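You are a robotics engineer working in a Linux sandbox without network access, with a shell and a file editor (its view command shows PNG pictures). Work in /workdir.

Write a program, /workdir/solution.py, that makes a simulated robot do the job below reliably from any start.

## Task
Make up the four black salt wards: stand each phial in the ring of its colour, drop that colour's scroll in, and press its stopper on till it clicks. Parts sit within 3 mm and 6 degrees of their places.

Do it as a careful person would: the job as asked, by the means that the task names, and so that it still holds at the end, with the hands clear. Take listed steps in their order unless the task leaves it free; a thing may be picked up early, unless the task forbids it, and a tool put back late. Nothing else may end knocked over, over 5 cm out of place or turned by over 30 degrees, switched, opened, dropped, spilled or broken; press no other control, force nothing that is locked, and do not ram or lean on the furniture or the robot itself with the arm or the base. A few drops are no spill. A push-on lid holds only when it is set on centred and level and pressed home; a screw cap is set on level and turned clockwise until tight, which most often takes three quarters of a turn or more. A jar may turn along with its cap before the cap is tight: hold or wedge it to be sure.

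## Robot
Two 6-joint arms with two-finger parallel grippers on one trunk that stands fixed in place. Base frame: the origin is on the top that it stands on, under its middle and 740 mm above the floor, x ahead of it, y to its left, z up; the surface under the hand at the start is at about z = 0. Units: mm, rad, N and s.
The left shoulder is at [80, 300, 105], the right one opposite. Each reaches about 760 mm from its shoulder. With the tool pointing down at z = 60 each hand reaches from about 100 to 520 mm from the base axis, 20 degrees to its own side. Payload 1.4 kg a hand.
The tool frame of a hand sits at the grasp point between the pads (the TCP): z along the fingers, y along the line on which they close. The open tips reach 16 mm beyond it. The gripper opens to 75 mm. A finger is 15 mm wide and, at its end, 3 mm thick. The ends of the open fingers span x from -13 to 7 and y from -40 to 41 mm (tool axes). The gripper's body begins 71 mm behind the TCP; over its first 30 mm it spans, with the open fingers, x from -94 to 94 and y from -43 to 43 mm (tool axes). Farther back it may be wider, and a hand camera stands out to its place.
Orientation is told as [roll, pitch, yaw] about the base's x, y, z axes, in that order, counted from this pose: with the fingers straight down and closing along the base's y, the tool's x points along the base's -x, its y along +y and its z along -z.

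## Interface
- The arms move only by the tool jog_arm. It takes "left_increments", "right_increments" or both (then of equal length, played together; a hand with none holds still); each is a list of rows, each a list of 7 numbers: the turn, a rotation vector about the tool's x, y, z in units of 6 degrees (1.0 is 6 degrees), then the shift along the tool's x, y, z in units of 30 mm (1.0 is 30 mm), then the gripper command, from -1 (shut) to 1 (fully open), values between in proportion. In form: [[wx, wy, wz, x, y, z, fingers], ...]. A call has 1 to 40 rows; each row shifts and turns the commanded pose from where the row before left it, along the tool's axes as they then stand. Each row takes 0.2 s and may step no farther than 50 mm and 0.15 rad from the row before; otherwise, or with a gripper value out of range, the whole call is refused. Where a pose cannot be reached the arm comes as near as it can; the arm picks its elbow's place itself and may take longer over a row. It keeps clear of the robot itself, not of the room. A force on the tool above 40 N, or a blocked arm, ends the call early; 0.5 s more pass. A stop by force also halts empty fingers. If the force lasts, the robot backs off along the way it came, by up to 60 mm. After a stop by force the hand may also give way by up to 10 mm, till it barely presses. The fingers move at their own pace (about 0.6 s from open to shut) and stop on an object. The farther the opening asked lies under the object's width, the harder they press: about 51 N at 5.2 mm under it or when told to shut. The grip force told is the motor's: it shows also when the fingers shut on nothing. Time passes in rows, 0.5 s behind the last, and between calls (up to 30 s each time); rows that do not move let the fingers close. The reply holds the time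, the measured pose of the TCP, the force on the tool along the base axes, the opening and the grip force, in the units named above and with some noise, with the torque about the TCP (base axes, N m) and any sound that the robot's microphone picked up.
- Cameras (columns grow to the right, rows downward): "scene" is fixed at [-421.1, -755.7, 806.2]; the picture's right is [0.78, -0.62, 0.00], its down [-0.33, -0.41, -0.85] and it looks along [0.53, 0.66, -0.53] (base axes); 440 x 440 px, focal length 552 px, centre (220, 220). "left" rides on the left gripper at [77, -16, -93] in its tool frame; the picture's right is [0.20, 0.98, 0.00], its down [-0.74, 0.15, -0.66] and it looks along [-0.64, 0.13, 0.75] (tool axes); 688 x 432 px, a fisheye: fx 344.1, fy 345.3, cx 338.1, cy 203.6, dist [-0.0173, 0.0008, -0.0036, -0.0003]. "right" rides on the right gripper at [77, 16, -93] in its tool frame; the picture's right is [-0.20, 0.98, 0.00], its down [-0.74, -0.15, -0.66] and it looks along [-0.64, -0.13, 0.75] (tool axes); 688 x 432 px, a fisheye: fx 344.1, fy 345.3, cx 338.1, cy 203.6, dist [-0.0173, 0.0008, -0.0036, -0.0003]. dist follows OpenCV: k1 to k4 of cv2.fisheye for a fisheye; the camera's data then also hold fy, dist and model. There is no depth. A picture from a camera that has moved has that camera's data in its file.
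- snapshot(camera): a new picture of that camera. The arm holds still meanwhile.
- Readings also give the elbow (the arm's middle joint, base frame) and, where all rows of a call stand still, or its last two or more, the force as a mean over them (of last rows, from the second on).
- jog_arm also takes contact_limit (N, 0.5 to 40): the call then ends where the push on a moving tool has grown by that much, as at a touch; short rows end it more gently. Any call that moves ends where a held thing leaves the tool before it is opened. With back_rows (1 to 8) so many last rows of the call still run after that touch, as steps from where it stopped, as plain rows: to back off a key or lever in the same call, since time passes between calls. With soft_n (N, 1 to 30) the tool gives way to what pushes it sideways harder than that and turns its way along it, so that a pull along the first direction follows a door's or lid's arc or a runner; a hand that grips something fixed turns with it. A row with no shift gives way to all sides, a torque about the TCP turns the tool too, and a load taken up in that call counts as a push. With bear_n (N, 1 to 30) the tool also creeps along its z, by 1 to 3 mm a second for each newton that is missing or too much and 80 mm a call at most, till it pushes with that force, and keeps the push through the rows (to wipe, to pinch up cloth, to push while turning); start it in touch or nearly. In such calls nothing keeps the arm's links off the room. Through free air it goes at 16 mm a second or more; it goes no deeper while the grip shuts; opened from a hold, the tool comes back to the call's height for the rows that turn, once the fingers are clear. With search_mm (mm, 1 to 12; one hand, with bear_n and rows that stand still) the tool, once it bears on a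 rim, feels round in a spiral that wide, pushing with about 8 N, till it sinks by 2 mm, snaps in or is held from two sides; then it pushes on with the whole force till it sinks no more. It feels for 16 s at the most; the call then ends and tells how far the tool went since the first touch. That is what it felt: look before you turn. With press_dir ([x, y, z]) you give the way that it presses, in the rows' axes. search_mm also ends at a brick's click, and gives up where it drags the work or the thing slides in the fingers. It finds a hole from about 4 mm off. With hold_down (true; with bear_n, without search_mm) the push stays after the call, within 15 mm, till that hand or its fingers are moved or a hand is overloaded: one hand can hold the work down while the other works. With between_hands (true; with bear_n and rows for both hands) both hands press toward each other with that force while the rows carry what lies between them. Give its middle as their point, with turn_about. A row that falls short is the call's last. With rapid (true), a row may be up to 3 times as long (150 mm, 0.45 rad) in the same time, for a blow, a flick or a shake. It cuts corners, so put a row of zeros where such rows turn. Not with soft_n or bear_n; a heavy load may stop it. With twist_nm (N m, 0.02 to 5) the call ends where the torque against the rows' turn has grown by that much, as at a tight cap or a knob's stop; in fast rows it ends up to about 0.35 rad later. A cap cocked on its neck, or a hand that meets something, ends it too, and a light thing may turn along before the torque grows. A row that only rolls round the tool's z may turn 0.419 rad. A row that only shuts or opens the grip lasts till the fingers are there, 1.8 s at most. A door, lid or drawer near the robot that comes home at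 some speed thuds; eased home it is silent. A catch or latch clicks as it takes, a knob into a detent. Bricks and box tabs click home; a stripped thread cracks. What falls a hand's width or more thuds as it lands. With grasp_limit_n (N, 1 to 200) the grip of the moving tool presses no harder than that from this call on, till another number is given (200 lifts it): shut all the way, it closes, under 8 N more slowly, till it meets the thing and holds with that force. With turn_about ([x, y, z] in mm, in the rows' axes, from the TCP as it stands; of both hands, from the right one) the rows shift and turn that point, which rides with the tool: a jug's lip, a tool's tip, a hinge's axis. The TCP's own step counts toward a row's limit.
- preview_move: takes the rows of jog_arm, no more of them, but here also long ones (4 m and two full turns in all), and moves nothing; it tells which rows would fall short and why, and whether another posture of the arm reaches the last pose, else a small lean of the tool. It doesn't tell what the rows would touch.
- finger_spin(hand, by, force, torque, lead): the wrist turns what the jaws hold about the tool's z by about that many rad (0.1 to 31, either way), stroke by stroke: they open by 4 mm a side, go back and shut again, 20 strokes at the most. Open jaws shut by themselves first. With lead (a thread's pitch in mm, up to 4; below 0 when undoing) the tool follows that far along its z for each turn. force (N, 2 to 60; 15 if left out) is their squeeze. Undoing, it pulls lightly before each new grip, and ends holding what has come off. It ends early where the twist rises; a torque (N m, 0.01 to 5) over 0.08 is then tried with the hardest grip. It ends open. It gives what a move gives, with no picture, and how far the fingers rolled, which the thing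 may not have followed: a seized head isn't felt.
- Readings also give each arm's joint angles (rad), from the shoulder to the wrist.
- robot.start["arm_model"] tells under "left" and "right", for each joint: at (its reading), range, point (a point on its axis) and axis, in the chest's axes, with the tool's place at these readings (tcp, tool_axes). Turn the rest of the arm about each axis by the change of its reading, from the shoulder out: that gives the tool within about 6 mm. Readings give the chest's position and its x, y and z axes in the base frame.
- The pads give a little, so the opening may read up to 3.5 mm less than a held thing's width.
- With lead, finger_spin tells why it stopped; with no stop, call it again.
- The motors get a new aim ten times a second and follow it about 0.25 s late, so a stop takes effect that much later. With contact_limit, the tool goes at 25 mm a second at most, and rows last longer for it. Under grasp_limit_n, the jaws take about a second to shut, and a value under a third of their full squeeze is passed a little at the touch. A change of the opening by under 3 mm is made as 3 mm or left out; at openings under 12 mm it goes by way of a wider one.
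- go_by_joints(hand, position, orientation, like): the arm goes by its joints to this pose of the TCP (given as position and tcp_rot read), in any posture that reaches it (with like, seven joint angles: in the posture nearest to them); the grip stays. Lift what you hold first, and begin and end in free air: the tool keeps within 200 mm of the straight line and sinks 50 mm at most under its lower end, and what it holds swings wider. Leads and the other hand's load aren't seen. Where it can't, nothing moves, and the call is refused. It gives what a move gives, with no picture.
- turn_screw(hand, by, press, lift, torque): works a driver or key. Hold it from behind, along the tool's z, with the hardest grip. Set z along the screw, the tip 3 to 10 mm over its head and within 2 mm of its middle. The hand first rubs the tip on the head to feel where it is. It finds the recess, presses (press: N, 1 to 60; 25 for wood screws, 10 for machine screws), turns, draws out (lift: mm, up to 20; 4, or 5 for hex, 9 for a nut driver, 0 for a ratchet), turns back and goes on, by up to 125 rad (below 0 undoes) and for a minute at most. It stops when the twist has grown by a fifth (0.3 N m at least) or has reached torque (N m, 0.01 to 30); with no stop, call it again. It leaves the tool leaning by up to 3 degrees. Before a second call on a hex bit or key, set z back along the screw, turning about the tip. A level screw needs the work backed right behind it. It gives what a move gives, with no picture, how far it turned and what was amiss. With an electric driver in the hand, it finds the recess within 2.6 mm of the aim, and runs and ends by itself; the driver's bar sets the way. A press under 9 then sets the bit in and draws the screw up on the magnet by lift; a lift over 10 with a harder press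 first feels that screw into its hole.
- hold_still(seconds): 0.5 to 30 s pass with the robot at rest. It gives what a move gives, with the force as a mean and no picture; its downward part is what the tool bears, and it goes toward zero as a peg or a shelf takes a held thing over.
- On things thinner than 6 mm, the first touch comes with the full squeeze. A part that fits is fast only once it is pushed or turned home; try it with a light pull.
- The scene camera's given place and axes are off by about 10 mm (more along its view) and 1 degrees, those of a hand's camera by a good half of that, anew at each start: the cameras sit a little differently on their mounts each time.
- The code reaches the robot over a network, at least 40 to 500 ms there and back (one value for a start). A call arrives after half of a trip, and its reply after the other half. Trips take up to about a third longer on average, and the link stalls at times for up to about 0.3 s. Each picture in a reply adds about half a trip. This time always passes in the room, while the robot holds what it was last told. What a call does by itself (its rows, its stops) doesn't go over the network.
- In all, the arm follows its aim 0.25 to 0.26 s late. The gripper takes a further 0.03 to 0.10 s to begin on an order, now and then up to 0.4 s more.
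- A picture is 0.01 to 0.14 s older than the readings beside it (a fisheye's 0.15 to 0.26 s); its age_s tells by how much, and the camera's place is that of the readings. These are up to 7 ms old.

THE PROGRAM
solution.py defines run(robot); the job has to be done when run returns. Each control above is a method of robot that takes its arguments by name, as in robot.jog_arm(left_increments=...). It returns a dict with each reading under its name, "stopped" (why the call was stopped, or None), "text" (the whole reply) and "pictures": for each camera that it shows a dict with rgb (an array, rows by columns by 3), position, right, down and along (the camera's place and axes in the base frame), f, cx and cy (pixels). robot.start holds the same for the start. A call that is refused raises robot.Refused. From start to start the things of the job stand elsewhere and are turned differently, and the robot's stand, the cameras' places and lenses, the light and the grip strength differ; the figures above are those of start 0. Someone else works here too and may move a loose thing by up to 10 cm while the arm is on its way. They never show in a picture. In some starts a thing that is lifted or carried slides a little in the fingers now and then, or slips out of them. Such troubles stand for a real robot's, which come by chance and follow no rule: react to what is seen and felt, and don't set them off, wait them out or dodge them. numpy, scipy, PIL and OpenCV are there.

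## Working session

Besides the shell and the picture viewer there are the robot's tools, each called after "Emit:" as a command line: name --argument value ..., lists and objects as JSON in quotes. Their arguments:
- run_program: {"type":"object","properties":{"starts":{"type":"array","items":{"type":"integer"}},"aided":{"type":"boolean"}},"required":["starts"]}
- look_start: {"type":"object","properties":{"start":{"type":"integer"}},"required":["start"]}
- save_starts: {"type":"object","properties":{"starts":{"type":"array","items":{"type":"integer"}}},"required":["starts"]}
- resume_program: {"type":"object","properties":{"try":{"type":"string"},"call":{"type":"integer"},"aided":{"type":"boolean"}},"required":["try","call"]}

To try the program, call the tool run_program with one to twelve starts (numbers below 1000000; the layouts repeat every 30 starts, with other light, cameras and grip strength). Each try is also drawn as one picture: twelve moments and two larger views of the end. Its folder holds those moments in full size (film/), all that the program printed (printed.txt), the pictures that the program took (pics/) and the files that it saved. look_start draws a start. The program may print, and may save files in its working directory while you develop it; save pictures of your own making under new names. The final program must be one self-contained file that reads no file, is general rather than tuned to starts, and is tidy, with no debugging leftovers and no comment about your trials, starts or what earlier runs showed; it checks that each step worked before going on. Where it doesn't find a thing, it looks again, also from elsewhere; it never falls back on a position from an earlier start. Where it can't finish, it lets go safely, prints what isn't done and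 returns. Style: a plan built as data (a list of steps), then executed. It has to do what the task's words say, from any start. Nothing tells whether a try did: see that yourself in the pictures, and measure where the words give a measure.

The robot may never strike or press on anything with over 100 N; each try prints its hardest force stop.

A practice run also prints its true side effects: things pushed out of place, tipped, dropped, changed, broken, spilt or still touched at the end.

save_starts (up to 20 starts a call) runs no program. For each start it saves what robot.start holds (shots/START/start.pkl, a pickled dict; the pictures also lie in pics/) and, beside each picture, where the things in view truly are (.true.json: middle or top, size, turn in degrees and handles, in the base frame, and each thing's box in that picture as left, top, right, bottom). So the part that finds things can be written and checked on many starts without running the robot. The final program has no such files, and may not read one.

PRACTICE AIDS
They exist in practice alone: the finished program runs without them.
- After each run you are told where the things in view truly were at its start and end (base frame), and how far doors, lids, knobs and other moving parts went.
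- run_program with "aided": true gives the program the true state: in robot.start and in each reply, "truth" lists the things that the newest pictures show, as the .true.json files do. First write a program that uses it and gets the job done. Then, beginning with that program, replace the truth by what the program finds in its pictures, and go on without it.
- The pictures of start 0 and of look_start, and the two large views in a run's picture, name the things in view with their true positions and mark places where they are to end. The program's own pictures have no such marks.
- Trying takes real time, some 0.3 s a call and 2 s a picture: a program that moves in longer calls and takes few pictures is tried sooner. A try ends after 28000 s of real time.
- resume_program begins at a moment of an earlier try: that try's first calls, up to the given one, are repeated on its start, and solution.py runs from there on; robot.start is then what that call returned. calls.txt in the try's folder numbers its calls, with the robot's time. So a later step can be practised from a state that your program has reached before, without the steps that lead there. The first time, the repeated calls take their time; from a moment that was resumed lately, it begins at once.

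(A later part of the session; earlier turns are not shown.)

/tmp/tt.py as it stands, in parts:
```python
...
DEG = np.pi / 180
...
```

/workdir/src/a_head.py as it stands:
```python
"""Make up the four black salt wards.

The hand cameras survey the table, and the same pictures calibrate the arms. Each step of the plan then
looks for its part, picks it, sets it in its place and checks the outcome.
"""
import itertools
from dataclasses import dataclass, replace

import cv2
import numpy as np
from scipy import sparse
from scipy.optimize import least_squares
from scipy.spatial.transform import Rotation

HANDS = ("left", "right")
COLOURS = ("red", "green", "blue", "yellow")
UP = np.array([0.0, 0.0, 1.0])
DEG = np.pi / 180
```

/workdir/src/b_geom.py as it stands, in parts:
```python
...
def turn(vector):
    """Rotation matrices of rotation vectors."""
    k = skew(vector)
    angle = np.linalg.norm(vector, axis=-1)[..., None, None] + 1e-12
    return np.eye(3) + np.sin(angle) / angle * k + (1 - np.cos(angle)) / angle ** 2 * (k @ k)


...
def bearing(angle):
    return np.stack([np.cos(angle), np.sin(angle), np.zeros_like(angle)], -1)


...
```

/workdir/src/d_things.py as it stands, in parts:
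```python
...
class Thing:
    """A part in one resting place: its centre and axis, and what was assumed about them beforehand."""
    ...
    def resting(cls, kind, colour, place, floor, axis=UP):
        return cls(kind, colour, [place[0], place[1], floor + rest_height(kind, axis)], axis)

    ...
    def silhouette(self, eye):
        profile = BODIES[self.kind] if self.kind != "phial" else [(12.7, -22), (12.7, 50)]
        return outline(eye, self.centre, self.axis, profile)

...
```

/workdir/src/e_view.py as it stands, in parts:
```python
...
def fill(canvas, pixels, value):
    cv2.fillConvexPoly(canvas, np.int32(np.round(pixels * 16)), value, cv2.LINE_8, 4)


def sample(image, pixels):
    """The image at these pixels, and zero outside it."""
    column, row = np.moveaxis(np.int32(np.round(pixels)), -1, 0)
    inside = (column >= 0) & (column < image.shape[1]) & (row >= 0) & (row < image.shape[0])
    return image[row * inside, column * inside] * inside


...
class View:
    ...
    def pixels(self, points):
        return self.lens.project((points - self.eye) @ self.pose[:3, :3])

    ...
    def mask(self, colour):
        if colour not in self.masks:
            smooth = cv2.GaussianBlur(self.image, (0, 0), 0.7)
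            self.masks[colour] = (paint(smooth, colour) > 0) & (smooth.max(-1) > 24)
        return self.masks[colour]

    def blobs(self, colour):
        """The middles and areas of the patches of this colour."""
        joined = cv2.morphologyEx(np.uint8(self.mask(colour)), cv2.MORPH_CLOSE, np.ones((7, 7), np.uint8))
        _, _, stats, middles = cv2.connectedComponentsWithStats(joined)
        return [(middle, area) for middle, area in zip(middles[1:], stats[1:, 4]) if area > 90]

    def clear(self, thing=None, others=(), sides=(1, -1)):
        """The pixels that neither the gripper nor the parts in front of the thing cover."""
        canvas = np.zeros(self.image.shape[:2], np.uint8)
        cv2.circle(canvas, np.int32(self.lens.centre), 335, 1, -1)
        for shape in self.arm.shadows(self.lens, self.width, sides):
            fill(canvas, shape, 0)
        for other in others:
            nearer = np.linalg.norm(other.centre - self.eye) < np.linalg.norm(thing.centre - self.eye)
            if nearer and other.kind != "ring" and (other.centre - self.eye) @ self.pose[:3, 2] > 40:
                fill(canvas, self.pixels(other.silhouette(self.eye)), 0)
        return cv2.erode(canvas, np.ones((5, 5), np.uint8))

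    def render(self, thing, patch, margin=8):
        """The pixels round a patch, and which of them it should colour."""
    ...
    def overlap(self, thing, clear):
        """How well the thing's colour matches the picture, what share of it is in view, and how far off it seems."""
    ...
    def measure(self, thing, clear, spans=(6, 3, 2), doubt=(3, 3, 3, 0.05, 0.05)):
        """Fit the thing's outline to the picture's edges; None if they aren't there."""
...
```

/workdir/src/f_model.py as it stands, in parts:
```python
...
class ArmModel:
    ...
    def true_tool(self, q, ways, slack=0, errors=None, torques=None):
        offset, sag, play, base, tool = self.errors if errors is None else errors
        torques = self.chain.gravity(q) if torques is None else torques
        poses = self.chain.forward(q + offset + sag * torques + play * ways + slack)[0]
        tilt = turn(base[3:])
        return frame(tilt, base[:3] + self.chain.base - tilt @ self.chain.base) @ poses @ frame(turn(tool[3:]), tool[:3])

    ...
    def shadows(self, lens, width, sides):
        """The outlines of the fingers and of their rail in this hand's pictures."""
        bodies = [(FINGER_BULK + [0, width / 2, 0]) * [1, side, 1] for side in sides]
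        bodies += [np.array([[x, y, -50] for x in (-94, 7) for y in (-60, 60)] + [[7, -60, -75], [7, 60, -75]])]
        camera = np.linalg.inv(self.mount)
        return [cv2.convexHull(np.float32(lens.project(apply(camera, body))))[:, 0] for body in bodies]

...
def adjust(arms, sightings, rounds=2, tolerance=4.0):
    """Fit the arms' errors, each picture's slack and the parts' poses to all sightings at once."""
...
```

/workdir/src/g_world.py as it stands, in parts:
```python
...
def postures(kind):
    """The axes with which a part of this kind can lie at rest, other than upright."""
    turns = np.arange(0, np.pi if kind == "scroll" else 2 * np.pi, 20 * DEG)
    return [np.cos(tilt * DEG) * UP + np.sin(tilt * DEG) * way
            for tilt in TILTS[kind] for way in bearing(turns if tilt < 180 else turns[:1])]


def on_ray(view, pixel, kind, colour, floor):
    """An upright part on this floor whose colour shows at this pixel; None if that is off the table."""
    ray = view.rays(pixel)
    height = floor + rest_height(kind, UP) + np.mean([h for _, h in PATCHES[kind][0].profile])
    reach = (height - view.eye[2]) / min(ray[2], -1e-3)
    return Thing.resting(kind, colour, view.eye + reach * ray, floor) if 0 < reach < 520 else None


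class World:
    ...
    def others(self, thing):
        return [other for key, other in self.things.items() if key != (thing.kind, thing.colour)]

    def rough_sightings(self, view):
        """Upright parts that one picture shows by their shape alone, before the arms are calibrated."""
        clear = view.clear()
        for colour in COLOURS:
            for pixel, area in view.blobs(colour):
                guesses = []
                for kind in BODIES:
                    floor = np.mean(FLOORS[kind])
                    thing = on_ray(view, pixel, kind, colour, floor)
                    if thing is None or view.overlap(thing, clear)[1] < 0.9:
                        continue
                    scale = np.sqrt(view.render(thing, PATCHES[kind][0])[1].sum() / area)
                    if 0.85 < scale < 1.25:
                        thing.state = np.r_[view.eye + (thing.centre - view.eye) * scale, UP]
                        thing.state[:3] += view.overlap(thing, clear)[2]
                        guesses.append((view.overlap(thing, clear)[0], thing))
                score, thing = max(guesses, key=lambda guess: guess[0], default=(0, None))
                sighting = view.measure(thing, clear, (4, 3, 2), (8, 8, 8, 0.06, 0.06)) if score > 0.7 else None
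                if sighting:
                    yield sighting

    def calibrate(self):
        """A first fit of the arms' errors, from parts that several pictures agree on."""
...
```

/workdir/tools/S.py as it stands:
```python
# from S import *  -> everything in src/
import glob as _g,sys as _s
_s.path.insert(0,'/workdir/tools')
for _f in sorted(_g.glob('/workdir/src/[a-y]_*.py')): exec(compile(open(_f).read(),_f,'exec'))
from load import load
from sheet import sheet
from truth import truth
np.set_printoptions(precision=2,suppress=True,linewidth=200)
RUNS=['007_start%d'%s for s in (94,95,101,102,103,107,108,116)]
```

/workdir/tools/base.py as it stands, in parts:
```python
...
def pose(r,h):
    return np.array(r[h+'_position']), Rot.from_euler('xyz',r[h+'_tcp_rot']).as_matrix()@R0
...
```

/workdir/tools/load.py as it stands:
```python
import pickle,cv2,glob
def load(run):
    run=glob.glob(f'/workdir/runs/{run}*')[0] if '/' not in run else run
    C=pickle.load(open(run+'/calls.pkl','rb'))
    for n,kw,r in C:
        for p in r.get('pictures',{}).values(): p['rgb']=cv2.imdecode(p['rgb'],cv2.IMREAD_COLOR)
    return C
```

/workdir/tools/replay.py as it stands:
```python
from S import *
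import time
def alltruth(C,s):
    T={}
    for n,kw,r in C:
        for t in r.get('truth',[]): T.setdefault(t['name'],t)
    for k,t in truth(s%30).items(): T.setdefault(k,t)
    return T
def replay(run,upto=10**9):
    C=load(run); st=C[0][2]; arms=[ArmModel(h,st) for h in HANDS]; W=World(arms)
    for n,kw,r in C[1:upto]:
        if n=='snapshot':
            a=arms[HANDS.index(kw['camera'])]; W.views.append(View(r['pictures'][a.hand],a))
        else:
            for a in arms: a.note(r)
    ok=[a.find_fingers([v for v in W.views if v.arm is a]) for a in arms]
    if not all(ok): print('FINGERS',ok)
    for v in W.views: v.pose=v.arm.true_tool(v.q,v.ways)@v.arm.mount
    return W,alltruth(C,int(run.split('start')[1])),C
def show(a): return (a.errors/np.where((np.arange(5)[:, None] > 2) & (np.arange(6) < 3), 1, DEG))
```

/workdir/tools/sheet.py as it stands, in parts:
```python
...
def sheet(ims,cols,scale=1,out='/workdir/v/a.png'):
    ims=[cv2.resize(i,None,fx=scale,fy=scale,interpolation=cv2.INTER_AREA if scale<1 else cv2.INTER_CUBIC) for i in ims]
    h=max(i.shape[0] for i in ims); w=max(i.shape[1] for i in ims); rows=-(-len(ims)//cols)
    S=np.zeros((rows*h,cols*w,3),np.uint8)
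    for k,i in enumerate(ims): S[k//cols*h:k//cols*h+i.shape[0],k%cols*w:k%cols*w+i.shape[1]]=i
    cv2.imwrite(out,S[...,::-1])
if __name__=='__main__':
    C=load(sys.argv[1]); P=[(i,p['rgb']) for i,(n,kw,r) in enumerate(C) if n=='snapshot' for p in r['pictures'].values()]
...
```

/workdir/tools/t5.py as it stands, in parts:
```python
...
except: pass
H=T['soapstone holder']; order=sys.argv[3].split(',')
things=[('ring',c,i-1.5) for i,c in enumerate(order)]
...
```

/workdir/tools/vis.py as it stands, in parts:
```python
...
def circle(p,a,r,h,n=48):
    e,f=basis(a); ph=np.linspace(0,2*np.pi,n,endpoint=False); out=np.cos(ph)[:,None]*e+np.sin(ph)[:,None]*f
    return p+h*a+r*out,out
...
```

```bash
cd /workdir && python3 - <<'E'
s=open('src/g_world.py').read()
s=s.replace('''                    if thing is None or view.overlap(thing, clear)[1] < 0.9:
                        continue
''','''                    if thing is None or view.overlap(thing, clear)[1] < 0.9 or (kind != "ring" and view.on_paper(pixel, area)):
                        continue
''')
s+='''
    def support(self, thing, views):
        """How strongly these pictures speak for the thing; it is nudged to where they show it."""
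        verdicts = [view.overlap(thing, view.open) for view in views]
        shifts = [shift for match, share, shift in verdicts if share > 0.9 and match > 0.3]
        if shifts:
            thing.state = thing.expected = thing.state + np.r_[np.median(shifts, 0), 0, 0, 0]
            verdicts = [view.overlap(thing, view.open) for view in views]
        seen = [(match, share) for match, share, _ in verdicts if share > 0.5]
        return sum(match * share for match, share in seen) / (sum(share for _, share in seen) + 0.1)

    def seeds(self, kind, colour, views):
        """Upright guesses for the part at each patch of its colour that nothing else accounts for."""
        known = [thing for key, thing in self.things.items() if key[1] == colour and key[0] != kind]
        for view in views:
            taken = [view.pixels(thing.silhouette(view.eye)) for thing in known]
            for (pixel, area), floor in itertools.product(view.blobs(colour), FLOORS[kind]):
                thing = on_ray(view, pixel, kind, colour, floor)
                if thing and all(cv2.pointPolygonTest(np.float32(shape), pixel, False) < 0 for shape in taken):
                    if 0.35 < area / max(view.render(thing, PATCHES[kind][0])[1].sum(), 1) < 1.6:
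                        yield thing, floor

    def find(self, kind, colour, views):
        """The pose of a part that fits these pictures best, and how well it fits."""
        def nearest(thing):
            facing = [view for view in views if sample(view.open, view.pixels(thing.centre))]
            return sorted(facing, key=lambda view: np.linalg.norm(view.eye - thing.centre))[:6]

        seeds = []
        for thing, floor in self.seeds(kind, colour, views):
            if all(np.linalg.norm(thing.centre - other.centre) > 5 for _, other, _ in seeds):
                seeds.append((self.support(thing, nearest(thing)), thing, floor))
        seeds.sort(key=lambda seed: -seed[0])
        guesses = [(score, thing) for score, thing, _ in seeds]
        for _, seed, floor in seeds[:4] if seeds and seeds[0][0] < 0.85 else ():
            for axis in postures(kind):
                thing = Thing.resting(kind, colour, seed.centre, floor, axis)
                guesses.append((self.support(thing, nearest(seed)), thing))
        return max(guesses, key=lambda guess: guess[0], default=(0, None))

    def sight(self, view, thing):
        """The thing as this picture shows it, if it is about where it should be."""
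        if np.linalg.norm(thing.centre - view.eye) > 450 or view.overlap(thing, view.open)[0] < 0.25:
            return None
        return view.measure(thing, view.clear(thing, self.others(thing)), (4, 2.5, 2))

    def refit(self):
        """Measure every part anew in every picture so far."""
        sightings = [self.sight(view, thing) for view in self.views for thing in self.things.values()]
        self.sightings = [sighting for sighting in sightings if sighting]
        adjust(self.arms, self.sightings, 3)
'''
open('src/g_world.py','w').write(s)
s=open('src/e_view.py').read()
s=s.replace('''    def clear(self, thing=None, others=(), sides=(1, -1)):
        """The pixels that neither the gripper nor the parts in front of the thing cover."""
        canvas = np.zeros(self.image.shape[:2], np.uint8)
        cv2.circle(canvas, np.int32(self.lens.centre), 335, 1, -1)
        for shape in self.arm.shadows(self.lens, self.width, sides):
            fill(canvas, shape, 0)
        for other in others:
            nearer = np.linalg.norm(other.centre - self.eye) < np.linalg.norm(thing.centre - self.eye)
            if nearer and other.kind != "ring" and (other.centre - self.eye) @ self.pose[:3, 2] > 40:
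                fill(canvas, self.pixels(other.silhouette(self.eye)), 0)
        return cv2.erode(canvas, np.ones((5, 5), np.uint8))
''','''    def on_paper(self, pixel, area):
        """Whether the surroundings of a patch are white or grey, not wood."""
        around = np.float32([sample(self.image[..., k], pixel + CIRCLE * (area ** 0.5 + 4)) for k in (0, 2)])
        return np.median((around[0] - around[1]) / (around[0] + 1)) < 0.2

    @cached_property
    def open(self):
        """The pixels that the gripper leaves free."""
        canvas = np.zeros(self.image.shape[:2], np.uint8)
        cv2.circle(canvas, np.int32(self.lens.centre), 335, 1, -1)
        for shape in self.arm.shadows(self.lens, self.width, (1, -1)):
            fill(canvas, shape, 0)
        return cv2.erode(canvas, np.ones((5, 5), np.uint8))

    def clear(self, thing, others):
        """The pixels that neither the gripper nor the parts in front of the thing cover."""
        canvas = self.open.copy()
        for other in others:
            nearer = np.linalg.norm(other.centre - self.eye) < np.linalg.norm(thing.centre - self.eye)
            if nearer and other.kind != "ring" and (other.centre - self.eye) @ self.pose[:3, 2] > 40:
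                fill(canvas, self.pixels(other.silhouette(self.eye)), 0)
        return canvas
''')
open('src/e_view.py','w').write(s)
s=open('src/g_world.py').read().replace("clear = view.clear()","clear = view.open"); open('src/g_world.py','w').write(s)
s=open('src/a_head.py').read().replace("import dataclass, replace\n","import dataclass, replace\nfrom functools import cached_property\n"); open('src/a_head.py','w').write(s)
E
cat > tools/t12.py <<'E'
from replay import *
import pickle
def compare(W,T):
    P=[];Q=[];N=[]
    for (k,c),th in W.things.items():
        t=T.get(str(th))
        if t: P.append(th.centre-th.axis*{'stopper':2.5,'scroll':-.8}.get(k,0)); Q.append(t['centre']); N.append(th)
    R=[th.centre for (k,c),th in W.things.items() if k=='ring']
    if len(R)==4: P.append(np.mean(R,0)-16*UP); Q.append(T['soapstone holder']['centre']); N.append('holder')
    P=np.array(P);Q=np.array(Q)
    f=lambda x:((P-[350,0,0])@turn(UP*x[2]/400).T+[350+x[0],x[1],0]-Q)
    x=least_squares(lambda x:f(x).ravel(),np.zeros(3),loss='cauchy').x
    return x,dict(zip(map(str,N),f(x)))
if __name__=='__main__':
  for run in sys.argv[1:] or RUNS:
    W,T,C=replay(run); t=time.time(); S=W.calibrate(); sc={}
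    for kind in BODIES:
        for c in COLOURS:
            s,th=W.find(kind,c,W.views); sc[kind,c]=s
            if s>.5: W.things[kind,c]=th
    t1=time.time(); W.refit(); W.refit(); S=W.sightings
    x,E=compare(W,T)
    print(run,'%.1fs %.1fs'%(t1-t,time.time()-t1),len(S),'misfit',np.percentile([s.misfit for s in S],[50,90,100]),'gauge',x)
    for k in sc:
        th=W.things.get(k); t=T.get(f'{k[1]} {k[0]}',{})
        if th is None: print('  MISSING',k,round(sc[k],2),t); continue
        e=E.get(str(th),np.zeros(3)); tilt=np.degrees(np.arccos(th.axis[2]))
        if sc[k]<.72 or abs(e).max()>1.5 or t.get('tilt') or tilt>3: print('  ',th,round(sc[k],2),e.round(1),'n',sum(s.thing is th for s in S),'tilt %.0f'%tilt,t.get('tilt'))
    for a in W.arms: print(a.hand[0],show(a).ravel().round(1),(a.true_tool(a.chain.home,0)-a.chain.tcp)[:3,3]+[*x[:2],0])
E
python3 tools/t12.py 2>&1 | sed 's/  */ /g'; sed -i 's/^import glob as _g,sys as _s/import glob as _g,sys as _s,sys/' tools/S.py;  python3 tools/t12.py 2>&1 | sed 's/  */ /g'
```

```text
Traceback (most recent call last):
 File "/workdir/tools/t12.py", line 15, in <module>
 for run in sys.argv[1:] or RUNS:
 ^^^
NameError: name 'sys' is not defined. Did you forget to import 'sys'?
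007_start94 8.1s 1.3s 99 misfit [ 1.43 3. 19.56] gauge [-1.72 -0.41 0.05]
 red phial 0.85 [0.3 5.3 0.2] n 6 tilt 0 0
 green phial 0.75 [-0. 5.2 0.1] n 4 tilt 0 0
 blue phial 0.81 [-0.3 5.2 0.2] n 7 tilt 0 0
 yellow phial 0.79 [-0.3 6. 0.2] n 4 tilt 0 0
 green scroll 0.68 [-0.2 -0.1 0.5] n 9 tilt 1 0
 blue scroll 0.58 [-171.4 97.9 28. ] n 0 tilt 0 90
 MISSING ('scroll', 'yellow') 0.45 {'name': 'yellow scroll', 'centre': [485.0, -196.0, 18.0], 'size': [16.0, 16.0, 36.0], 'yaw': -26.0, 'tilt': 0, 'foot_top_z': [0.0, 36.0]}
 blue stopper 0.53 [173.7 -91.4 -18.2] n 7 tilt 130 0
 yellow stopper 0.75 [ 2.9 -0.7 -0.2] n 6 tilt 82 90
l [-0.1 0.6 0.3 0.2 -0.6 -1.3 0. 0. 0. 0.4 0.1 0. -0.2 -0. 0. -0.1 -0. -0. 5.9 4.9 2.3 -0.2 -0.8 0. 0. 0.4 -0. -0.1 -0.3 -0. ] [-0.35 5.08 2.34]
r [ 0.1 0.2 -0.2 3.2 0.4 1.5 0. 0. 0.1 0.3 -0. 0. -0.1 -0. -0. -0.1 0. -0. 16.3 0.1 -0.8 0.2 -0.4 0. -0.2 0.5 -1. 0.1 0. 0. ] [0.13 0.5 2.7 ]
007_start95 9.0s 1.1s 82 misfit [ 2.26 6.93 23.49] gauge [-4.5 0.18 1.9 ]
 MISSING ('ring', 'yellow') 0.48 {}
 red phial 0.66 [ 0.7 6.8 -0.2] n 6 tilt 1 0
 green phial 0.73 [-0.3 6.6 -0.4] n 4 tilt 1 0
 MISSING ('phial', 'blue') 0.44 {'name': 'blue phial', 'centre': [317.0, 377.0, 54.0], 'size': [25.0, 25.0, 100.0], 'yaw': -84.0, 'tilt': 0, 'foot_top_z': [4.0, 104.0]}
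 yellow phial 0.73 [-0.6 6.2 -0.5] n 4 tilt 0 0
 red scroll 0.58 [1.4 2.6 1.1] n 8 tilt 1 0
 green scroll 0.5 [-0.4 -0.2 17.9] n 7 tilt 2 0
 blue scroll 0.56 [-122.4 -9.4 0. ] n 0 tilt 0 0
 yellow scroll 0.62 [3.6 0.1 1.5] n 7 tilt 1 0
 red stopper 0.87 [-0.3 -0.1 16.9] n 8 tilt 1 0
 MISSING ('stopper', 'green') 0.28 {'name': 'green stopper', 'centre': [509.0, -124.0, 16.0], 'size': [27.0, 27.0, 23.0], 'yaw': -101.0, 'tilt': 131, 'foot_top_z': [-3.0, 36.0]}
 blue stopper 0.63 [ 47.9 585.5 9.9] n 5 tilt 139 0
 yellow stopper 0.76 [ 0.1 -0.7 15.4] n 6 tilt 1 0
l [ 0.6 -0.5 1.4 -2.7 1.5 0.9 0. 0.1 0. 0.5 -0. 0. -0.1 -0. 0. -0. 0. -0. 2.8 5.7 5.7 -0.6 -0.8 -0. 0. 0.2 0.3 -0.1 0. -0.1] [1.5 7.08 0.65]
r [-0. 2.5 -1.4 2.3 -0.3 -1. 0. -0.1 -0. 0.3 -0.1 -0. -0. -0. -0. -0. -0.1 0. 12.5 -1. 6.3 -2. -2.1 -0. 2. -0.1 -0.5 0.7 -0.9 -0. ] [-1.6 3.52 17.37]
007_start101 8.4s 1.2s 80 misfit [1.57 3.49 8.87] gauge [-3.85 1.14 -2.2 ]
 red ring 0.54 [0. 0. 0.] n 7 tilt 0 None
 MISSING ('ring', 'yellow') 0.49 {}
 red phial 0.84 [-0.1 2.9 0. ] n 5 tilt 0 0
 green phial 0.81 [ 0.5 3.7 -0.2] n 5 tilt 0 0
 blue phial 0.8 [-0.1 3.1 0.1] n 6 tilt 0 0
 yellow phial 0.79 [-0.5 3.8 0.3] n 3 tilt 0 0
 green scroll 0.57 [ 120.7 -115. 18. ] n 0 tilt 0 0
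 blue scroll 0.58 [ 1.1 -0.8 0.3] n 7 tilt 1 0
 yellow scroll 0.68 [ 0.1 -0.4 0. ] n 8 tilt 0 0
 MISSING ('stopper', 'green') 0.48 {'name': 'green stopper', 'centre': [428.0, -176.0, 30.0], 'size': [27.0, 27.0, 23.0], 'yaw': 102.0, 'tilt': 0, 'foot_top_z': [18.0, 41.0]}
l [-0.1 0.7 0.3 -2.6 0.7 -1.5 0. 0. -0.1 0.4 0.1 0. -0.1 -0. 0. -0. -0. -0. -7.6 -1.3 3.5 -0.1 -0.8 0. 0.1 0.4 0.1 0. -0.3 0. ] [-1.86 3.97 0.79]
r [ 0.3 0.4 -0.6 -0.3 0.2 4. 0. 0. 0. 0.4 0. 0. -0.1 0. 0. -0. -0. -0. 3.3 -6.3 -1.6 0.1 -0.7 0. -0.4 0.7 -0.2 0.2 -0.3 0.1] [ 2.21 -0.09 1.65]
007_start102 10.0s 1.4s 96 misfit [1.2 3.09 7.33] gauge [-10.38 6.68 4.35]
 green ring 0.69 [0. 0. 0.] n 6 tilt 1 None
 MISSING ('ring', 'yellow') 0.5 {}
 red phial 0.84 [ 0. 2.5 -0.1] n 10 tilt 0 0
 green phial 0.78 [0.3 2.5 0.1] n 8 tilt 0 0
 blue phial 0.77 [-0. 2.3 -0.2] n 8 tilt 0 0
 yellow phial 0.82 [-0.8 2.5 -0. ] n 4 tilt 0 0
 green scroll 0.67 [ 0.1 -0.2 0.1] n 8 tilt 1 0
 blue scroll 0.69 [0.3 0.3 0.1] n 6 tilt 0 0
 yellow scroll 0.58 [ 0.2 -0.2 -0.3] n 8 tilt 0 0
 red stopper 0.64 [-0.3 -1.5 0.3] n 5 tilt 61 63
 yellow stopper 0.76 [ 1. -1.7 0.8] n 6 tilt 58 0
l [-0.3 0.9 -0.3 -0.1 -3.4 2.5 0. 0. 0. 0.3 0. 0. -0.1 0. 0. -0. -0. -0. 14. 5.5 -2.2 0.3 -1.6 0. -0.5 -0.2 -0.2 -0. -0.3 -0.1] [2.37 1.17 2.49]
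r [ -0.4 0.4 0.2 -5. 1. -0.6 0. 0. 0. 0.1 0. 0. -0.1 -0. -0. -0. -0. -0. -11.2 0.2 3. 0.2 -0.7 -0. -0.6 -0. -0.3 0.2 -0.1 -0. ] [-17.16 -12.68 -0.54]
007_start103 9.4s 1.4s 87 misfit [ 1.4 3.38 13.76] gauge [-8.59 9.19 -3.63]
 yellow ring 0.66 [0. 0. 0.] n 7 tilt 0 None
 green phial 0.68 [-0.1 0.1 0. ] n 9 tilt 0 0
 MISSING ('scroll', 'green') 0.38 {'name': 'green scroll', 'centre': [313.0, -579.0, 18.0], 'size': [16.0, 16.0, 36.0], 'yaw': 64.0, 'tilt': 0, 'foot_top_z': [0.0, 36.0]}
 blue scroll 0.55 [-148.6 -115.5 -18. ] n 0 tilt 0 0
 MISSING ('stopper', 'green') 0.43 {'name': 'green stopper', 'centre': [513.0, -387.0, 12.0], 'size': [27.0, 27.0, 23.0], 'yaw': -53.0, 'tilt': 180, 'foot_top_z': [0.0, 23.0]}
 blue stopper 0.5 [150.1 109.2 18.5] n 4 tilt 89 0
l [ 0.2 -0.5 0.6 4.9 -0.5 4.5 0. 0. 0.1 0.2 0.4 -0. -0.1 0. 0. -0. -0.1 -0. 28.6 -2.3 -3. -0.1 -0.2 -0. -0.9 0.1 -0.2 -0.1 -0.2 -0.2] [-3.26 1.24 2.01]
r [ 1.3 -0.1 0.2 1. 2.8 -1. 0. 0. 0.1 0.4 0.1 -0. -0.1 0. -0. -0.1 0. -0. 18.5 -8.5 0.2 0.1 -0.4 0.1 -0.5 0.3 -0.1 0.1 -0.1 -0.1] [ 7.41 4.62 -0.3 ]
007_start107 10.4s 1.2s 80 misfit [ 1.54 4.81 12.78] gauge [-2.33 5.98 0.9 ]
 green ring 0.66 [0. 0. 0.] n 6 tilt 1 None
 MISSING ('ring', 'yellow') 0.21 {}
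 blue phial 0.71 [-0.3 0.4 0. ] n 6 tilt 0 0
 yellow phial 0.6 [-0.3 1.2 0.2] n 4 tilt 0 0
 red scroll 0.62 [-0.1 -3.7 -0.4] n 4 tilt 0 0
 green scroll 0.61 [ 68. 185.7 1.4] n 3 tilt 82 90
 blue scroll 0.59 [ 0.1 -4.4 0.4] n 6 tilt 1 0
 yellow scroll 0.62 [105.6 99.5 -27.3] n 5 tilt 102 0
 red stopper 0.77 [ 1. -7.2 1.4] n 4 tilt 64 0
 MISSING ('stopper', 'green') 0.48 {'name': 'green stopper', 'centre': [333.0, -287.0, 13.0], 'size': [27.0, 27.0, 23.0], 'yaw': 28.0, 'tilt': 63, 'foot_top_z': [-9.0, 35.0]}
 blue stopper 0.63 [-1. -6.3 -0.5] n 2 tilt 0 0
 yellow stopper 0.65 [ -95.5 -101.1 15.8] n 5 tilt 89 90
l [ 0.3 0.5 -0.9 1.9 -0.6 1. 0. 0. 0. 0.3 0.1 0. -0.1 -0. -0. -0. -0. -0.1 10.1 -2.8 -4.3 -0.1 -0.9 -0. -0.8 0.3 0.1 0. -0.2 -0.1] [ 1.69 -0.23 1.3 ]
r [-0.2 1. 0.1 2.1 -0.5 -2. 0. -0. 0.1 -0.3 -0.1 0. -0.1 0. -0.1 0. -0. 0. 13.8 -8. 3.4 -0.1 -0.5 -0. 0.5 0.9 0.4 0.2 -0.4 -0.2] [-0.74 -2.23 1.85]
007_start108 8.4s 1.3s 100 misfit [1.64 3.07 7.77] gauge [-7.66 1.88 -5.39]
 red phial 0.87 [0.1 5.3 0.3] n 5 tilt 0 0
 green phial 0.79 [-0. 5.6 0. ] n 4 tilt 0 0
 blue phial 0.83 [-0.3 5.8 0.1] n 6 tilt 0 0
 yellow phial 0.72 [-0.3 6. 0.1] n 5 tilt 0 0
 green scroll 0.71 [ 1. -1.6 -0.2] n 7 tilt 1 0
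 blue scroll 0.71 [ 0.5 -1. -0.1] n 8 tilt 1 0
 yellow scroll 0.74 [-2. -0.4 0.7] n 7 tilt 90 90
 MISSING ('stopper', 'green') 0.47 {'name': 'green stopper', 'centre': [557.0, -350.0, 12.0], 'size': [27.0, 27.0, 23.0], 'yaw': -107.0, 'tilt': 180, 'foot_top_z': [0.0, 23.0]}
 blue stopper 0.89 [-2.6 0. 0.1] n 5 tilt 0 0
 yellow stopper 0.87 [-0.2 0.7 0.3] n 6 tilt 90 90
l [-0.9 0.3 0.4 0.8 -1.6 -2. 0. 0. 0. 0.5 0. 0. -0.1 -0. 0. 0. -0. -0. 10.4 1.6 0.4 -0.1 -0.8 0.1 -0.2 0.6 -0.3 0.1 -0.2 0. ] [-4.06 6.71 2.06]
r [ 0.9 0.7 -0.9 -3.7 0.5 1.7 0. 0. 0.2 -0. 0. 0. -0.1 0. 0. -0. -0. -0. -3.4 -8.2 6.1 0.4 -0.8 0.1 0.2 0.6 0.7 0.3 0.1 -0. ] [ 2.57 -0.72 1.16]
007_start116 10.7s 1.1s 75 misfit [ 2.24 5.48 13.74] gauge [-4.11 -0.5 0.28]
 MISSING ('ring', 'yellow') 0.43 {}
 MISSING ('phial', 'yellow') 0.4 {'name': 'yellow phial', 'centre': [254.0, 446.0, 54.0], 'size': [25.0, 25.0, 100.0], 'yaw': -95.0, 'tilt': 0, 'foot_top_z': [4.0, 104.0]}
 red scroll 0.77 [-0.3 -3. -0.1] n 8 tilt 0 0
 green scroll 0.57 [ 32.1 -91.7 -18. ] n 0 tilt 0 0
 blue scroll 0.58 [ 1.2 -3.5 0.3] n 9 tilt 0 0
 yellow scroll 0.54 [ 31.3 -228.6 -0.6] n 2 tilt 96 90
 MISSING ('stopper', 'red') 0.42 {'name': 'red stopper', 'centre': [420.0, -41.0, 12.0], 'size': [27.0, 27.0, 23.0], 'yaw': -79.0, 'tilt': 180, 'foot_top_z': [0.0, 23.0]}
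 MISSING ('stopper', 'green') 0.41 {'name': 'green stopper', 'centre': [337.0, -272.0, 12.0], 'size': [27.0, 27.0, 23.0], 'yaw': -119.0, 'tilt': 0, 'foot_top_z': [0.0, 23.0]}
 blue stopper 0.82 [-0.5 -4. 0.1] n 5 tilt 0 0
 yellow stopper 0.55 [-19.3 215.4 1.5] n 7 tilt 136 0
l [ 0.3 1.2 0.8 0. 0.2 1.4 0. 0. 0. 0.6 0.1 -0. -0.1 -0. 0. 0. -0. -0. 11.9 2. 2.4 -0.4 -1.8 -0. -0. 0.6 0.2 0.1 -0.1 -0.1] [0.34 0.52 1.24]
r [-0.4 1.9 -0.3 0.4 -0.1 0.8 0. -0.1 0.1 0.1 -0.1 0. -0.3 0.1 -0. -0.1 -0. 0. 7.4 -5.6 6. -0.2 -0.8 -0. 0.1 0.8 0.2 0.1 -0.3 -0.1] [-0.07 -6.65 3.47]
```

```bash
cd /workdir && cat > tools/t13.py <<'E'
from replay import *
ims=[]
COL=dict(red=(255,0,0),green=(0,255,0),blue=(0,0,255),yellow=(255,255,0))
for run,idx in (('007_start116',(4,7,8)),('007_start95',(6,8,13)),('007_start107',(4,7,8))):
    W,T,C=replay(run)
    for i in idx:
        v=W.views[i]; im=v.image.copy(); im[v.open==0]//=2
        big=cv2.resize(im,None,fx=2,fy=2,interpolation=cv2.INTER_CUBIC)
        for c in COLOURS:
            cs,_=cv2.findContours(cv2.resize(np.uint8(v.mask(c)),None,fx=2,fy=2,interpolation=cv2.INTER_NEAREST),cv2.RETR_LIST,cv2.CHAIN_APPROX_NONE)
            cv2.drawContours(big,cs,-1,(255,0,255) if c in('yellow','red') else (0,255,255),1)
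        ims.append(big[::-1,::-1][150:,100:-100])
sheet(ims,3,0.55)
E
python3 tools/t13.py
```

```text
(no output)
```

View /workdir/v/a.png

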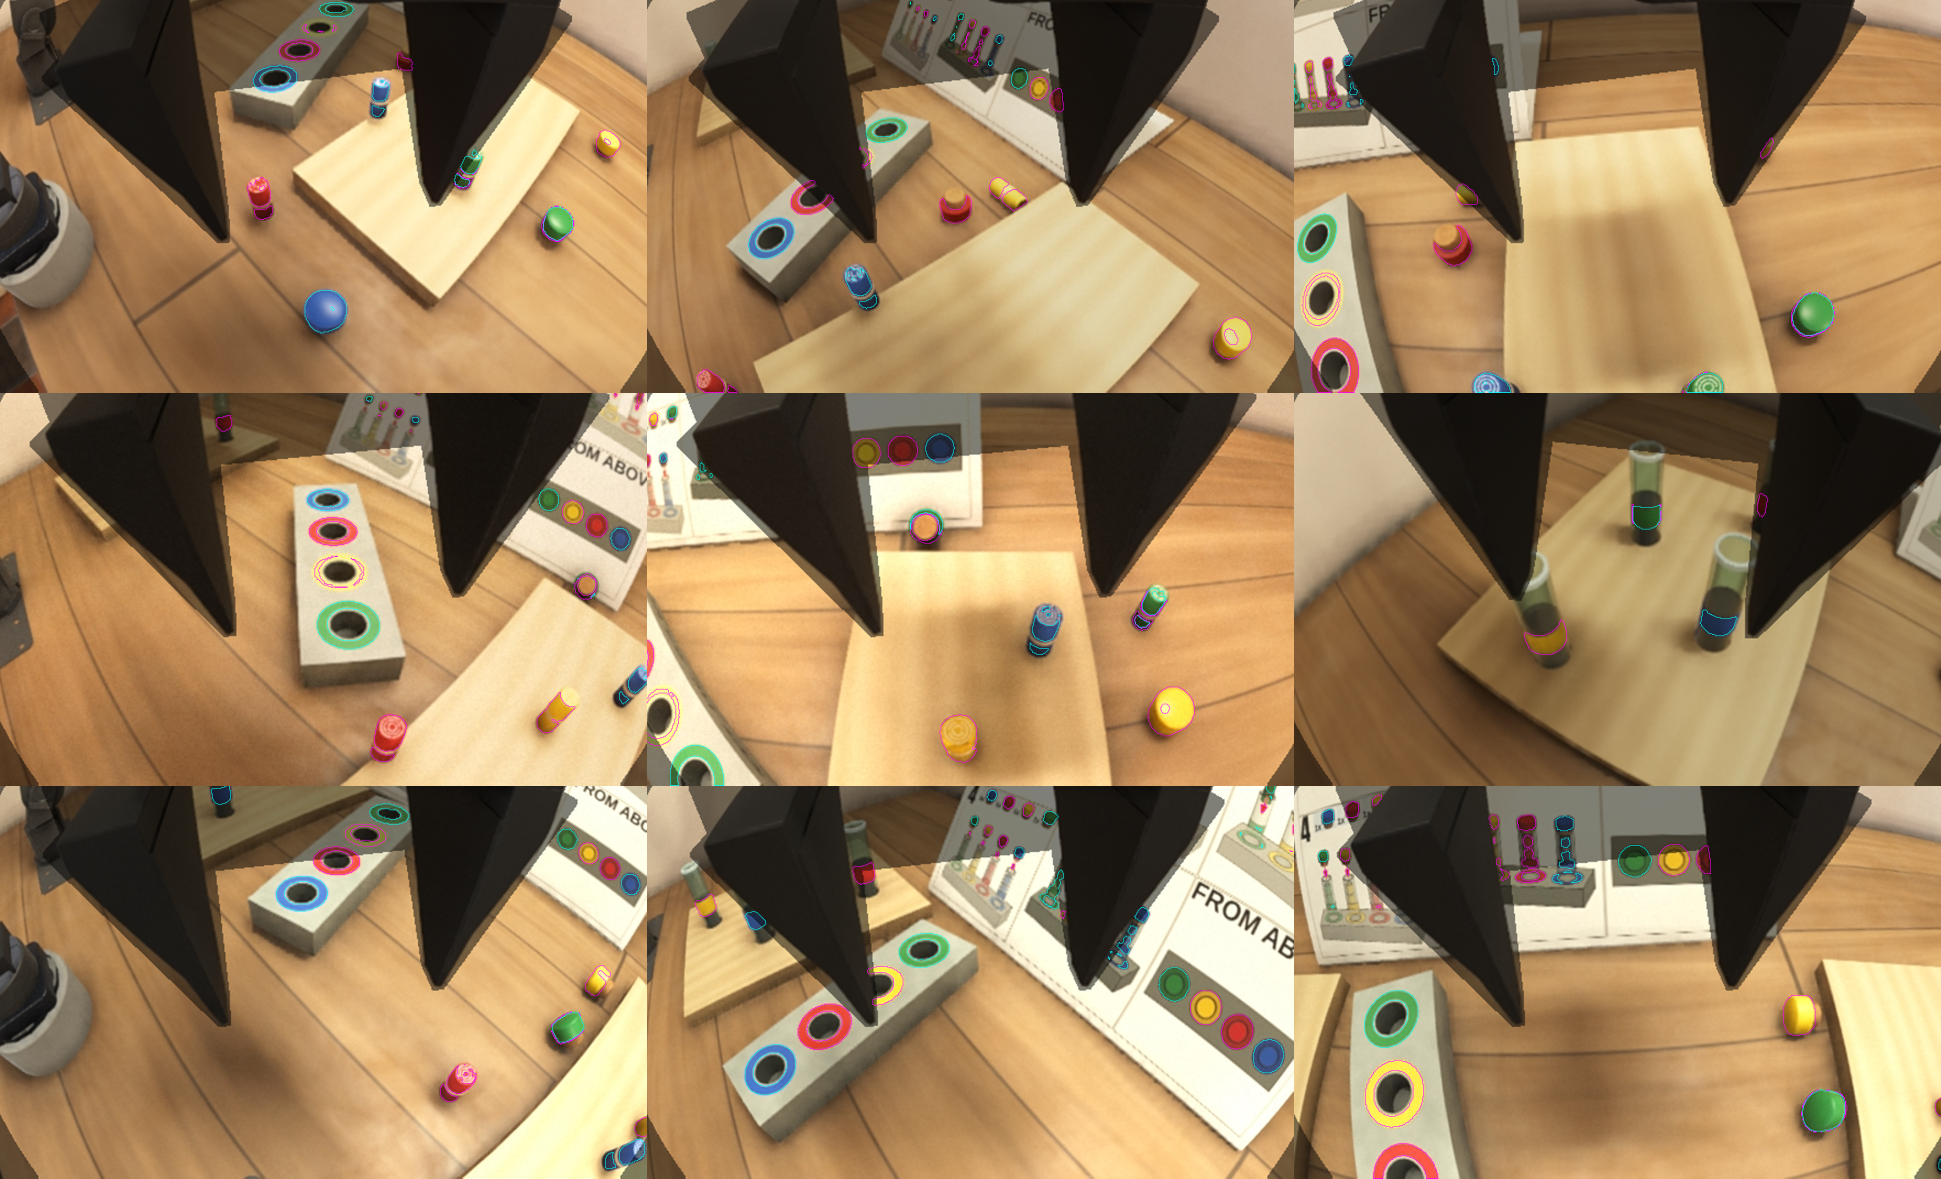

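```bash
cd /workdir && python3 - <<'E'
s=open('src/f_model.py').read()
s=s.replace('''        bodies += [np.array([[x, y, -50] for x in (-94, 7) for y in (-60, 60)] + [[7, -60, -75], [7, 60, -75]])]
''','''        bodies += [np.array(list(itertools.product((-94, 0), (-45, 45), (-63, -75))))]
''')
open('src/f_model.py','w').write(s)
E
cat > tools/anch.py <<'E'
from replay import *
def truth_thing(name,t):
    c,k=name.split(); ax=UP.copy()
    if t['tilt']: return None
    th=Thing.resting(k,c,t['centre'],t['foot_top_z'][0]); th.spread[:3]=[.3,.3,.1]; return th
def anchored(run):
    W,T,C=replay(run); S=W.calibrate(); A=[]
    TT={tuple(n.split()[::-1]):truth_thing(n,t) for n,t in T.items() if n.split()[0] in COLOURS}
    for s in S:
        k=(s.thing.kind,s.thing.colour)
        if k[0]=='ring': A.append(s)
        elif TT.get(k) and np.linalg.norm(TT[k].centre-s.thing.centre)<35: A.append(replace(s,thing=TT[k]))
    for tol in(60,20,8,4): adjust(W.arms,A,2,tol)
    for v in W.views: v.pose=v.arm.true_tool(v.q,v.ways,v.slack)@v.arm.mount
    W.things={k:t for k,t in TT.items() if t}
    H=T['soapstone holder']; slots=[np.array(H['centre'])+16*UP+54*(i-1.5)*bearing(H['yaw']*DEG) for i in range(4)]
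    def sc(c,p): return sum(v.overlap(Thing('ring',c,p),v.open)[0] for v in W.views)
    M=np.array([[sc(c,p) for p in slots] for c in COLOURS]); perm=max(itertools.permutations(range(4)),key=lambda p:M[range(4),p].sum())
    for c,i in zip(COLOURS,perm): th=W.things['ring',c]=Thing('ring',c,slots[i]); th.spread[:3]=[.7,.7,.1]
    W.refit(); W.refit(); return W,T,C
if __name__=='__main__':
  import pickle
  px={}; E=[]
  for run in RUNS:
    W,T,C=anchored(run); S=W.sightings
    print(run,len(S),'misfit',np.percentile([s.misfit for s in S],[50,90,100]),'slack',np.std([v.slack for v in W.views],0)/DEG,'dev',np.abs([t.state-t.expected for t in W.things.values()]).max(0))
    for a in W.arms: print(a.hand[0],show(a).ravel().round(1),(a.true_tool(a.chain.home,0)-a.chain.tcp)[:3,3]); E.append(show(a))
    for v in W.views:
        for th in W.things.values():
            m,sh,_=v.overlap(th,v.clear(th,W.others(th)))
            if sh<.9 or np.linalg.norm(th.centre-v.eye)>400: continue
            for p in PATCHES[th.kind]:
                pix,dr=v.render(th,p); ok=sample(v.clear(th,W.others(th)),pix)>0; rgb=np.stack([sample(v.image[...,k],pix) for k in range(3)],-1)
                ins=cv2.erode(np.uint8(dr),np.ones((2,2) if p.white else (3,3)))>0; out=cv2.dilate(np.uint8(dr),np.ones((5,5)))==0
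                px.setdefault((th.kind,'white' if p.white else th.colour),[]).append((rgb[ins&ok],rgb[out&ok],run,v.arm.hand,any(s.view is v and s.thing is th for s in S)))
  print(np.mean(E,0),np.std(E,0),sep='\n'); pickle.dump(px,open('v/px.pkl','wb'))
E
python3 tools/anch.py | sed 's/  */ /g'
```

```text
007_start94 97 misfit [1.29 3.1 5.25] slack [0.02 0.02 0.02 0.05 0.03 0.04] dev [0.35 0.52 0.1 0.03 0.01 0. ]
l [-0.2 0.2 -0.1 0.9 -0.6 -1.3 0. 0. 0. 0.6 0.1 0. -0.2 -0. -0. -0. -0. -0.1 6. -0.7 -1.9 0. -0.8 0. -0.5 0.4 -0. 0. -0.3 -0. ] [0.84 0.34 1.87]
r [ 0.2 -0. -0. 3.6 0.4 1.5 0. 0. 0. 0.5 0. -0. -0.1 -0. -0. -0.1 0. -0. 17.3 -0.3 -4.3 0.2 -0.5 0. -0.8 0.6 -0.1 0.1 -0.1 -0. ] [1.99 1. 0.58]
007_start95 104 misfit [1.59 3.66 5.92] slack [0.03 0.01 0.01 0.04 0.05 0.04] dev [0.48 0.53 0.16 0.02 0.01 0. ]
l [ 0.6 -0.7 1.9 -2.8 1.8 0.9 0. 0.1 0. 0.5 0. -0. -0.1 0. 0. -0. -0. -0. -2.3 -1.3 7.1 -0.2 -0.7 -0. -0.9 0.6 0.4 0.2 -0. -0.1] [0.12 0.61 0.08]
r [ 0.2 0.8 0.5 1.1 0.3 -0.8 0. 0. -0.1 0.7 0.1 -0. -0.1 -0. -0. -0. 0. -0. 7.8 0.3 -1.2 0.1 -1.2 0. -0.7 0.5 0.4 0.1 -0.2 -0.1] [0.98 0.27 0.74]
007_start101 103 misfit [1.77 3.64 9.18] slack [0.02 0.01 0.01 0.03 0.04 0.04] dev [0.32 1.02 0.13 0.02 0.01 0. ]
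l [ 0.1 0.8 -1. -1.2 0.7 -1.5 0. -0. -0.1 0.4 0. 0. -0.1 -0. -0. -0. -0.1 -0. -8.8 -1.9 -3.9 0.1 -0.8 -0. -0.3 0.2 -0.2 0.1 -0.3 0. ] [0.7 0.74 1.01]
r [ 0.1 0.3 -1.1 0.6 0.3 4. 0. 0. -0.1 0.6 0. -0. -0.1 0. -0. -0. -0. 0. -0.3 -2.8 -7. 0.1 -0.6 0. -0.7 0.6 -0.5 0.1 -0.3 0.1] [2.01 0.48 0.68]
007_start102 100 misfit [1.25 3.35 5.8 ] slack [0.04 0.01 0.02 0.04 0.04 0.04] dev [0.64 0.36 0.1 0.02 0.01 0. ]
l [-0.9 0.9 -0.5 0.1 -3.4 2.5 0. 0. 0. 0.3 0. 0. -0.1 0. -0. -0. -0. -0. 0.3 6.2 -2.9 0.4 -1.5 0.1 -0.7 -0.2 -0.2 0. -0.3 -0.1] [-0.79 -0.71 2.95]
r [ 0.2 0. 0.7 -4.9 1.1 -0.6 0. 0. -0. 0.1 0. 0. -0.1 -0. -0. -0. -0. -0. -17. 2.7 1.6 0.2 -0.8 0. -0.7 0.1 -0.1 0.1 -0.1 -0. ] [-10.4 -14.69 -1.7 ]
007_start103 103 misfit [1.43 3.31 8.01] slack [0.04 0.02 0.02 0.02 0.06 0.04] dev [0.58 0.38 0.04 0.02 0.02 0. ]
l [ 0.6 -0.4 0.6 5. -0.5 4.5 0. 0. 0. 0.2 0.4 -0. -0.2 -0. -0. -0. -0.1 -0. 22.4 8.9 -2.7 -0.1 -0.1 -0. -0.9 0. -0.2 -0.1 -0.2 -0.2] [-0.69 0.7 2.11]
r [ 0.8 0.1 -0.4 1.5 2.8 -1. 0. 0. 0. 0.4 0.1 -0. -0.1 -0. -0. -0.1 0. -0. 7.2 3.3 -2.2 0.1 -0.4 0. -0.6 0.3 -0.1 0.1 -0.1 -0.1] [ 1.85 5.75 -0.44]
007_start107 86 misfit [1.36 4.08 5.76] slack [0.03 0.01 0.01 0.03 0.04 0.05] dev [0.24 0.81 0.05 0.01 0.01 0. ]
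l [-0.1 0.7 -1.3 2.5 -0.5 0.9 0. -0. -0. 0.5 0.1 0. -0.1 -0. -0. -0. -0. -0. 7. 1.5 -7.4 0.1 -1. 0. -1. 0.2 -0.1 0.1 -0.2 -0.1] [1.11 0.07 1.94]
r [-0.1 0.3 1. 1.4 -0.5 -2.1 0. 0. 0.1 0.6 0. 0. -0.1 0. -0. -0. 0. 0. 14.2 1.4 2.6 -0. -0.9 -0. -0.4 0.3 0.1 0. -0.2 -0.1] [0.76 1.01 0.79]
007_start108 90 misfit [1.7 3.82 5.4 ] slack [0.04 0.03 0.01 0.04 0.04 0.04] dev [0.36 1.27 0.08 0.02 0.01 0. ]
l [-0.4 0.1 0.7 0.9 -1.6 -2. 0. 0. -0. 0.6 0. 0. -0.1 -0. -0. 0. -0. -0.1 8.4 1.6 -1.3 0.1 -0.9 0. -0.7 0.1 -0.3 0.2 -0.2 0.1] [0.65 0.84 1.52]
r [ 0.3 0.3 -0.9 -2.6 0.6 1.7 0. 0. 0. 0.3 0.1 0. -0.1 0. -0. -0. 0. -0. -11.1 -1.8 -2.1 0.2 -0.9 0. -0.5 0.6 0. 0.2 0.1 -0. ] [ 1.12 -0.25 -0.26]
007_start116 102 misfit [1.78 3.88 8.32] slack [0.04 0.02 0.01 0.04 0.04 0.04] dev [0.45 0.48 0.08 0.03 0.01 0. ]
l [ 0.3 1. -0.2 1.2 0.4 1.5 0. 0. 0. 0.6 0.1 0. -0.1 -0. -0. 0. -0. -0. 8.6 1.7 -2.9 -0.2 -1.6 -0. -0.7 0.2 0.1 0.2 -0. -0.1] [1.05 0.33 1.05]
r [-0.1 0.9 -0.2 1.6 -0.1 0.9 0. 0. -0.1 0.5 0. -0. -0.1 0. -0. -0.1 0. 0. 6.3 -0.9 -3.7 -0. -0.9 -0. -0.9 0.3 -0.1 -0. -0.2 -0. ] [ 1.06 -0.5 0.49]
[[ 0.09 0.33 -0.02 0.55 0.08 0.58]
 [ 0. 0.02 0. 0.47 0.07 -0. ]
 [-0.13 -0.01 -0.01 -0.03 -0.01 -0.03]
 [ 4.12 1.12 -2.02 0.08 -0.86 0.01]
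 [-0.69 0.31 -0.06 0.1 -0.16 -0.04]]
[[ 0.4 0.47 0.84 2.38 1.33 1.97]
 [ 0. 0.02 0.05 0.15 0.1 0. ]
 [ 0.02 0.02 0.01 0.02 0.04 0.02]
 [10.02 2.99 3.41 0.16 0.37 0.03]
 [ 0.19 0.22 0.21 0.08 0.11 0.07]]
```

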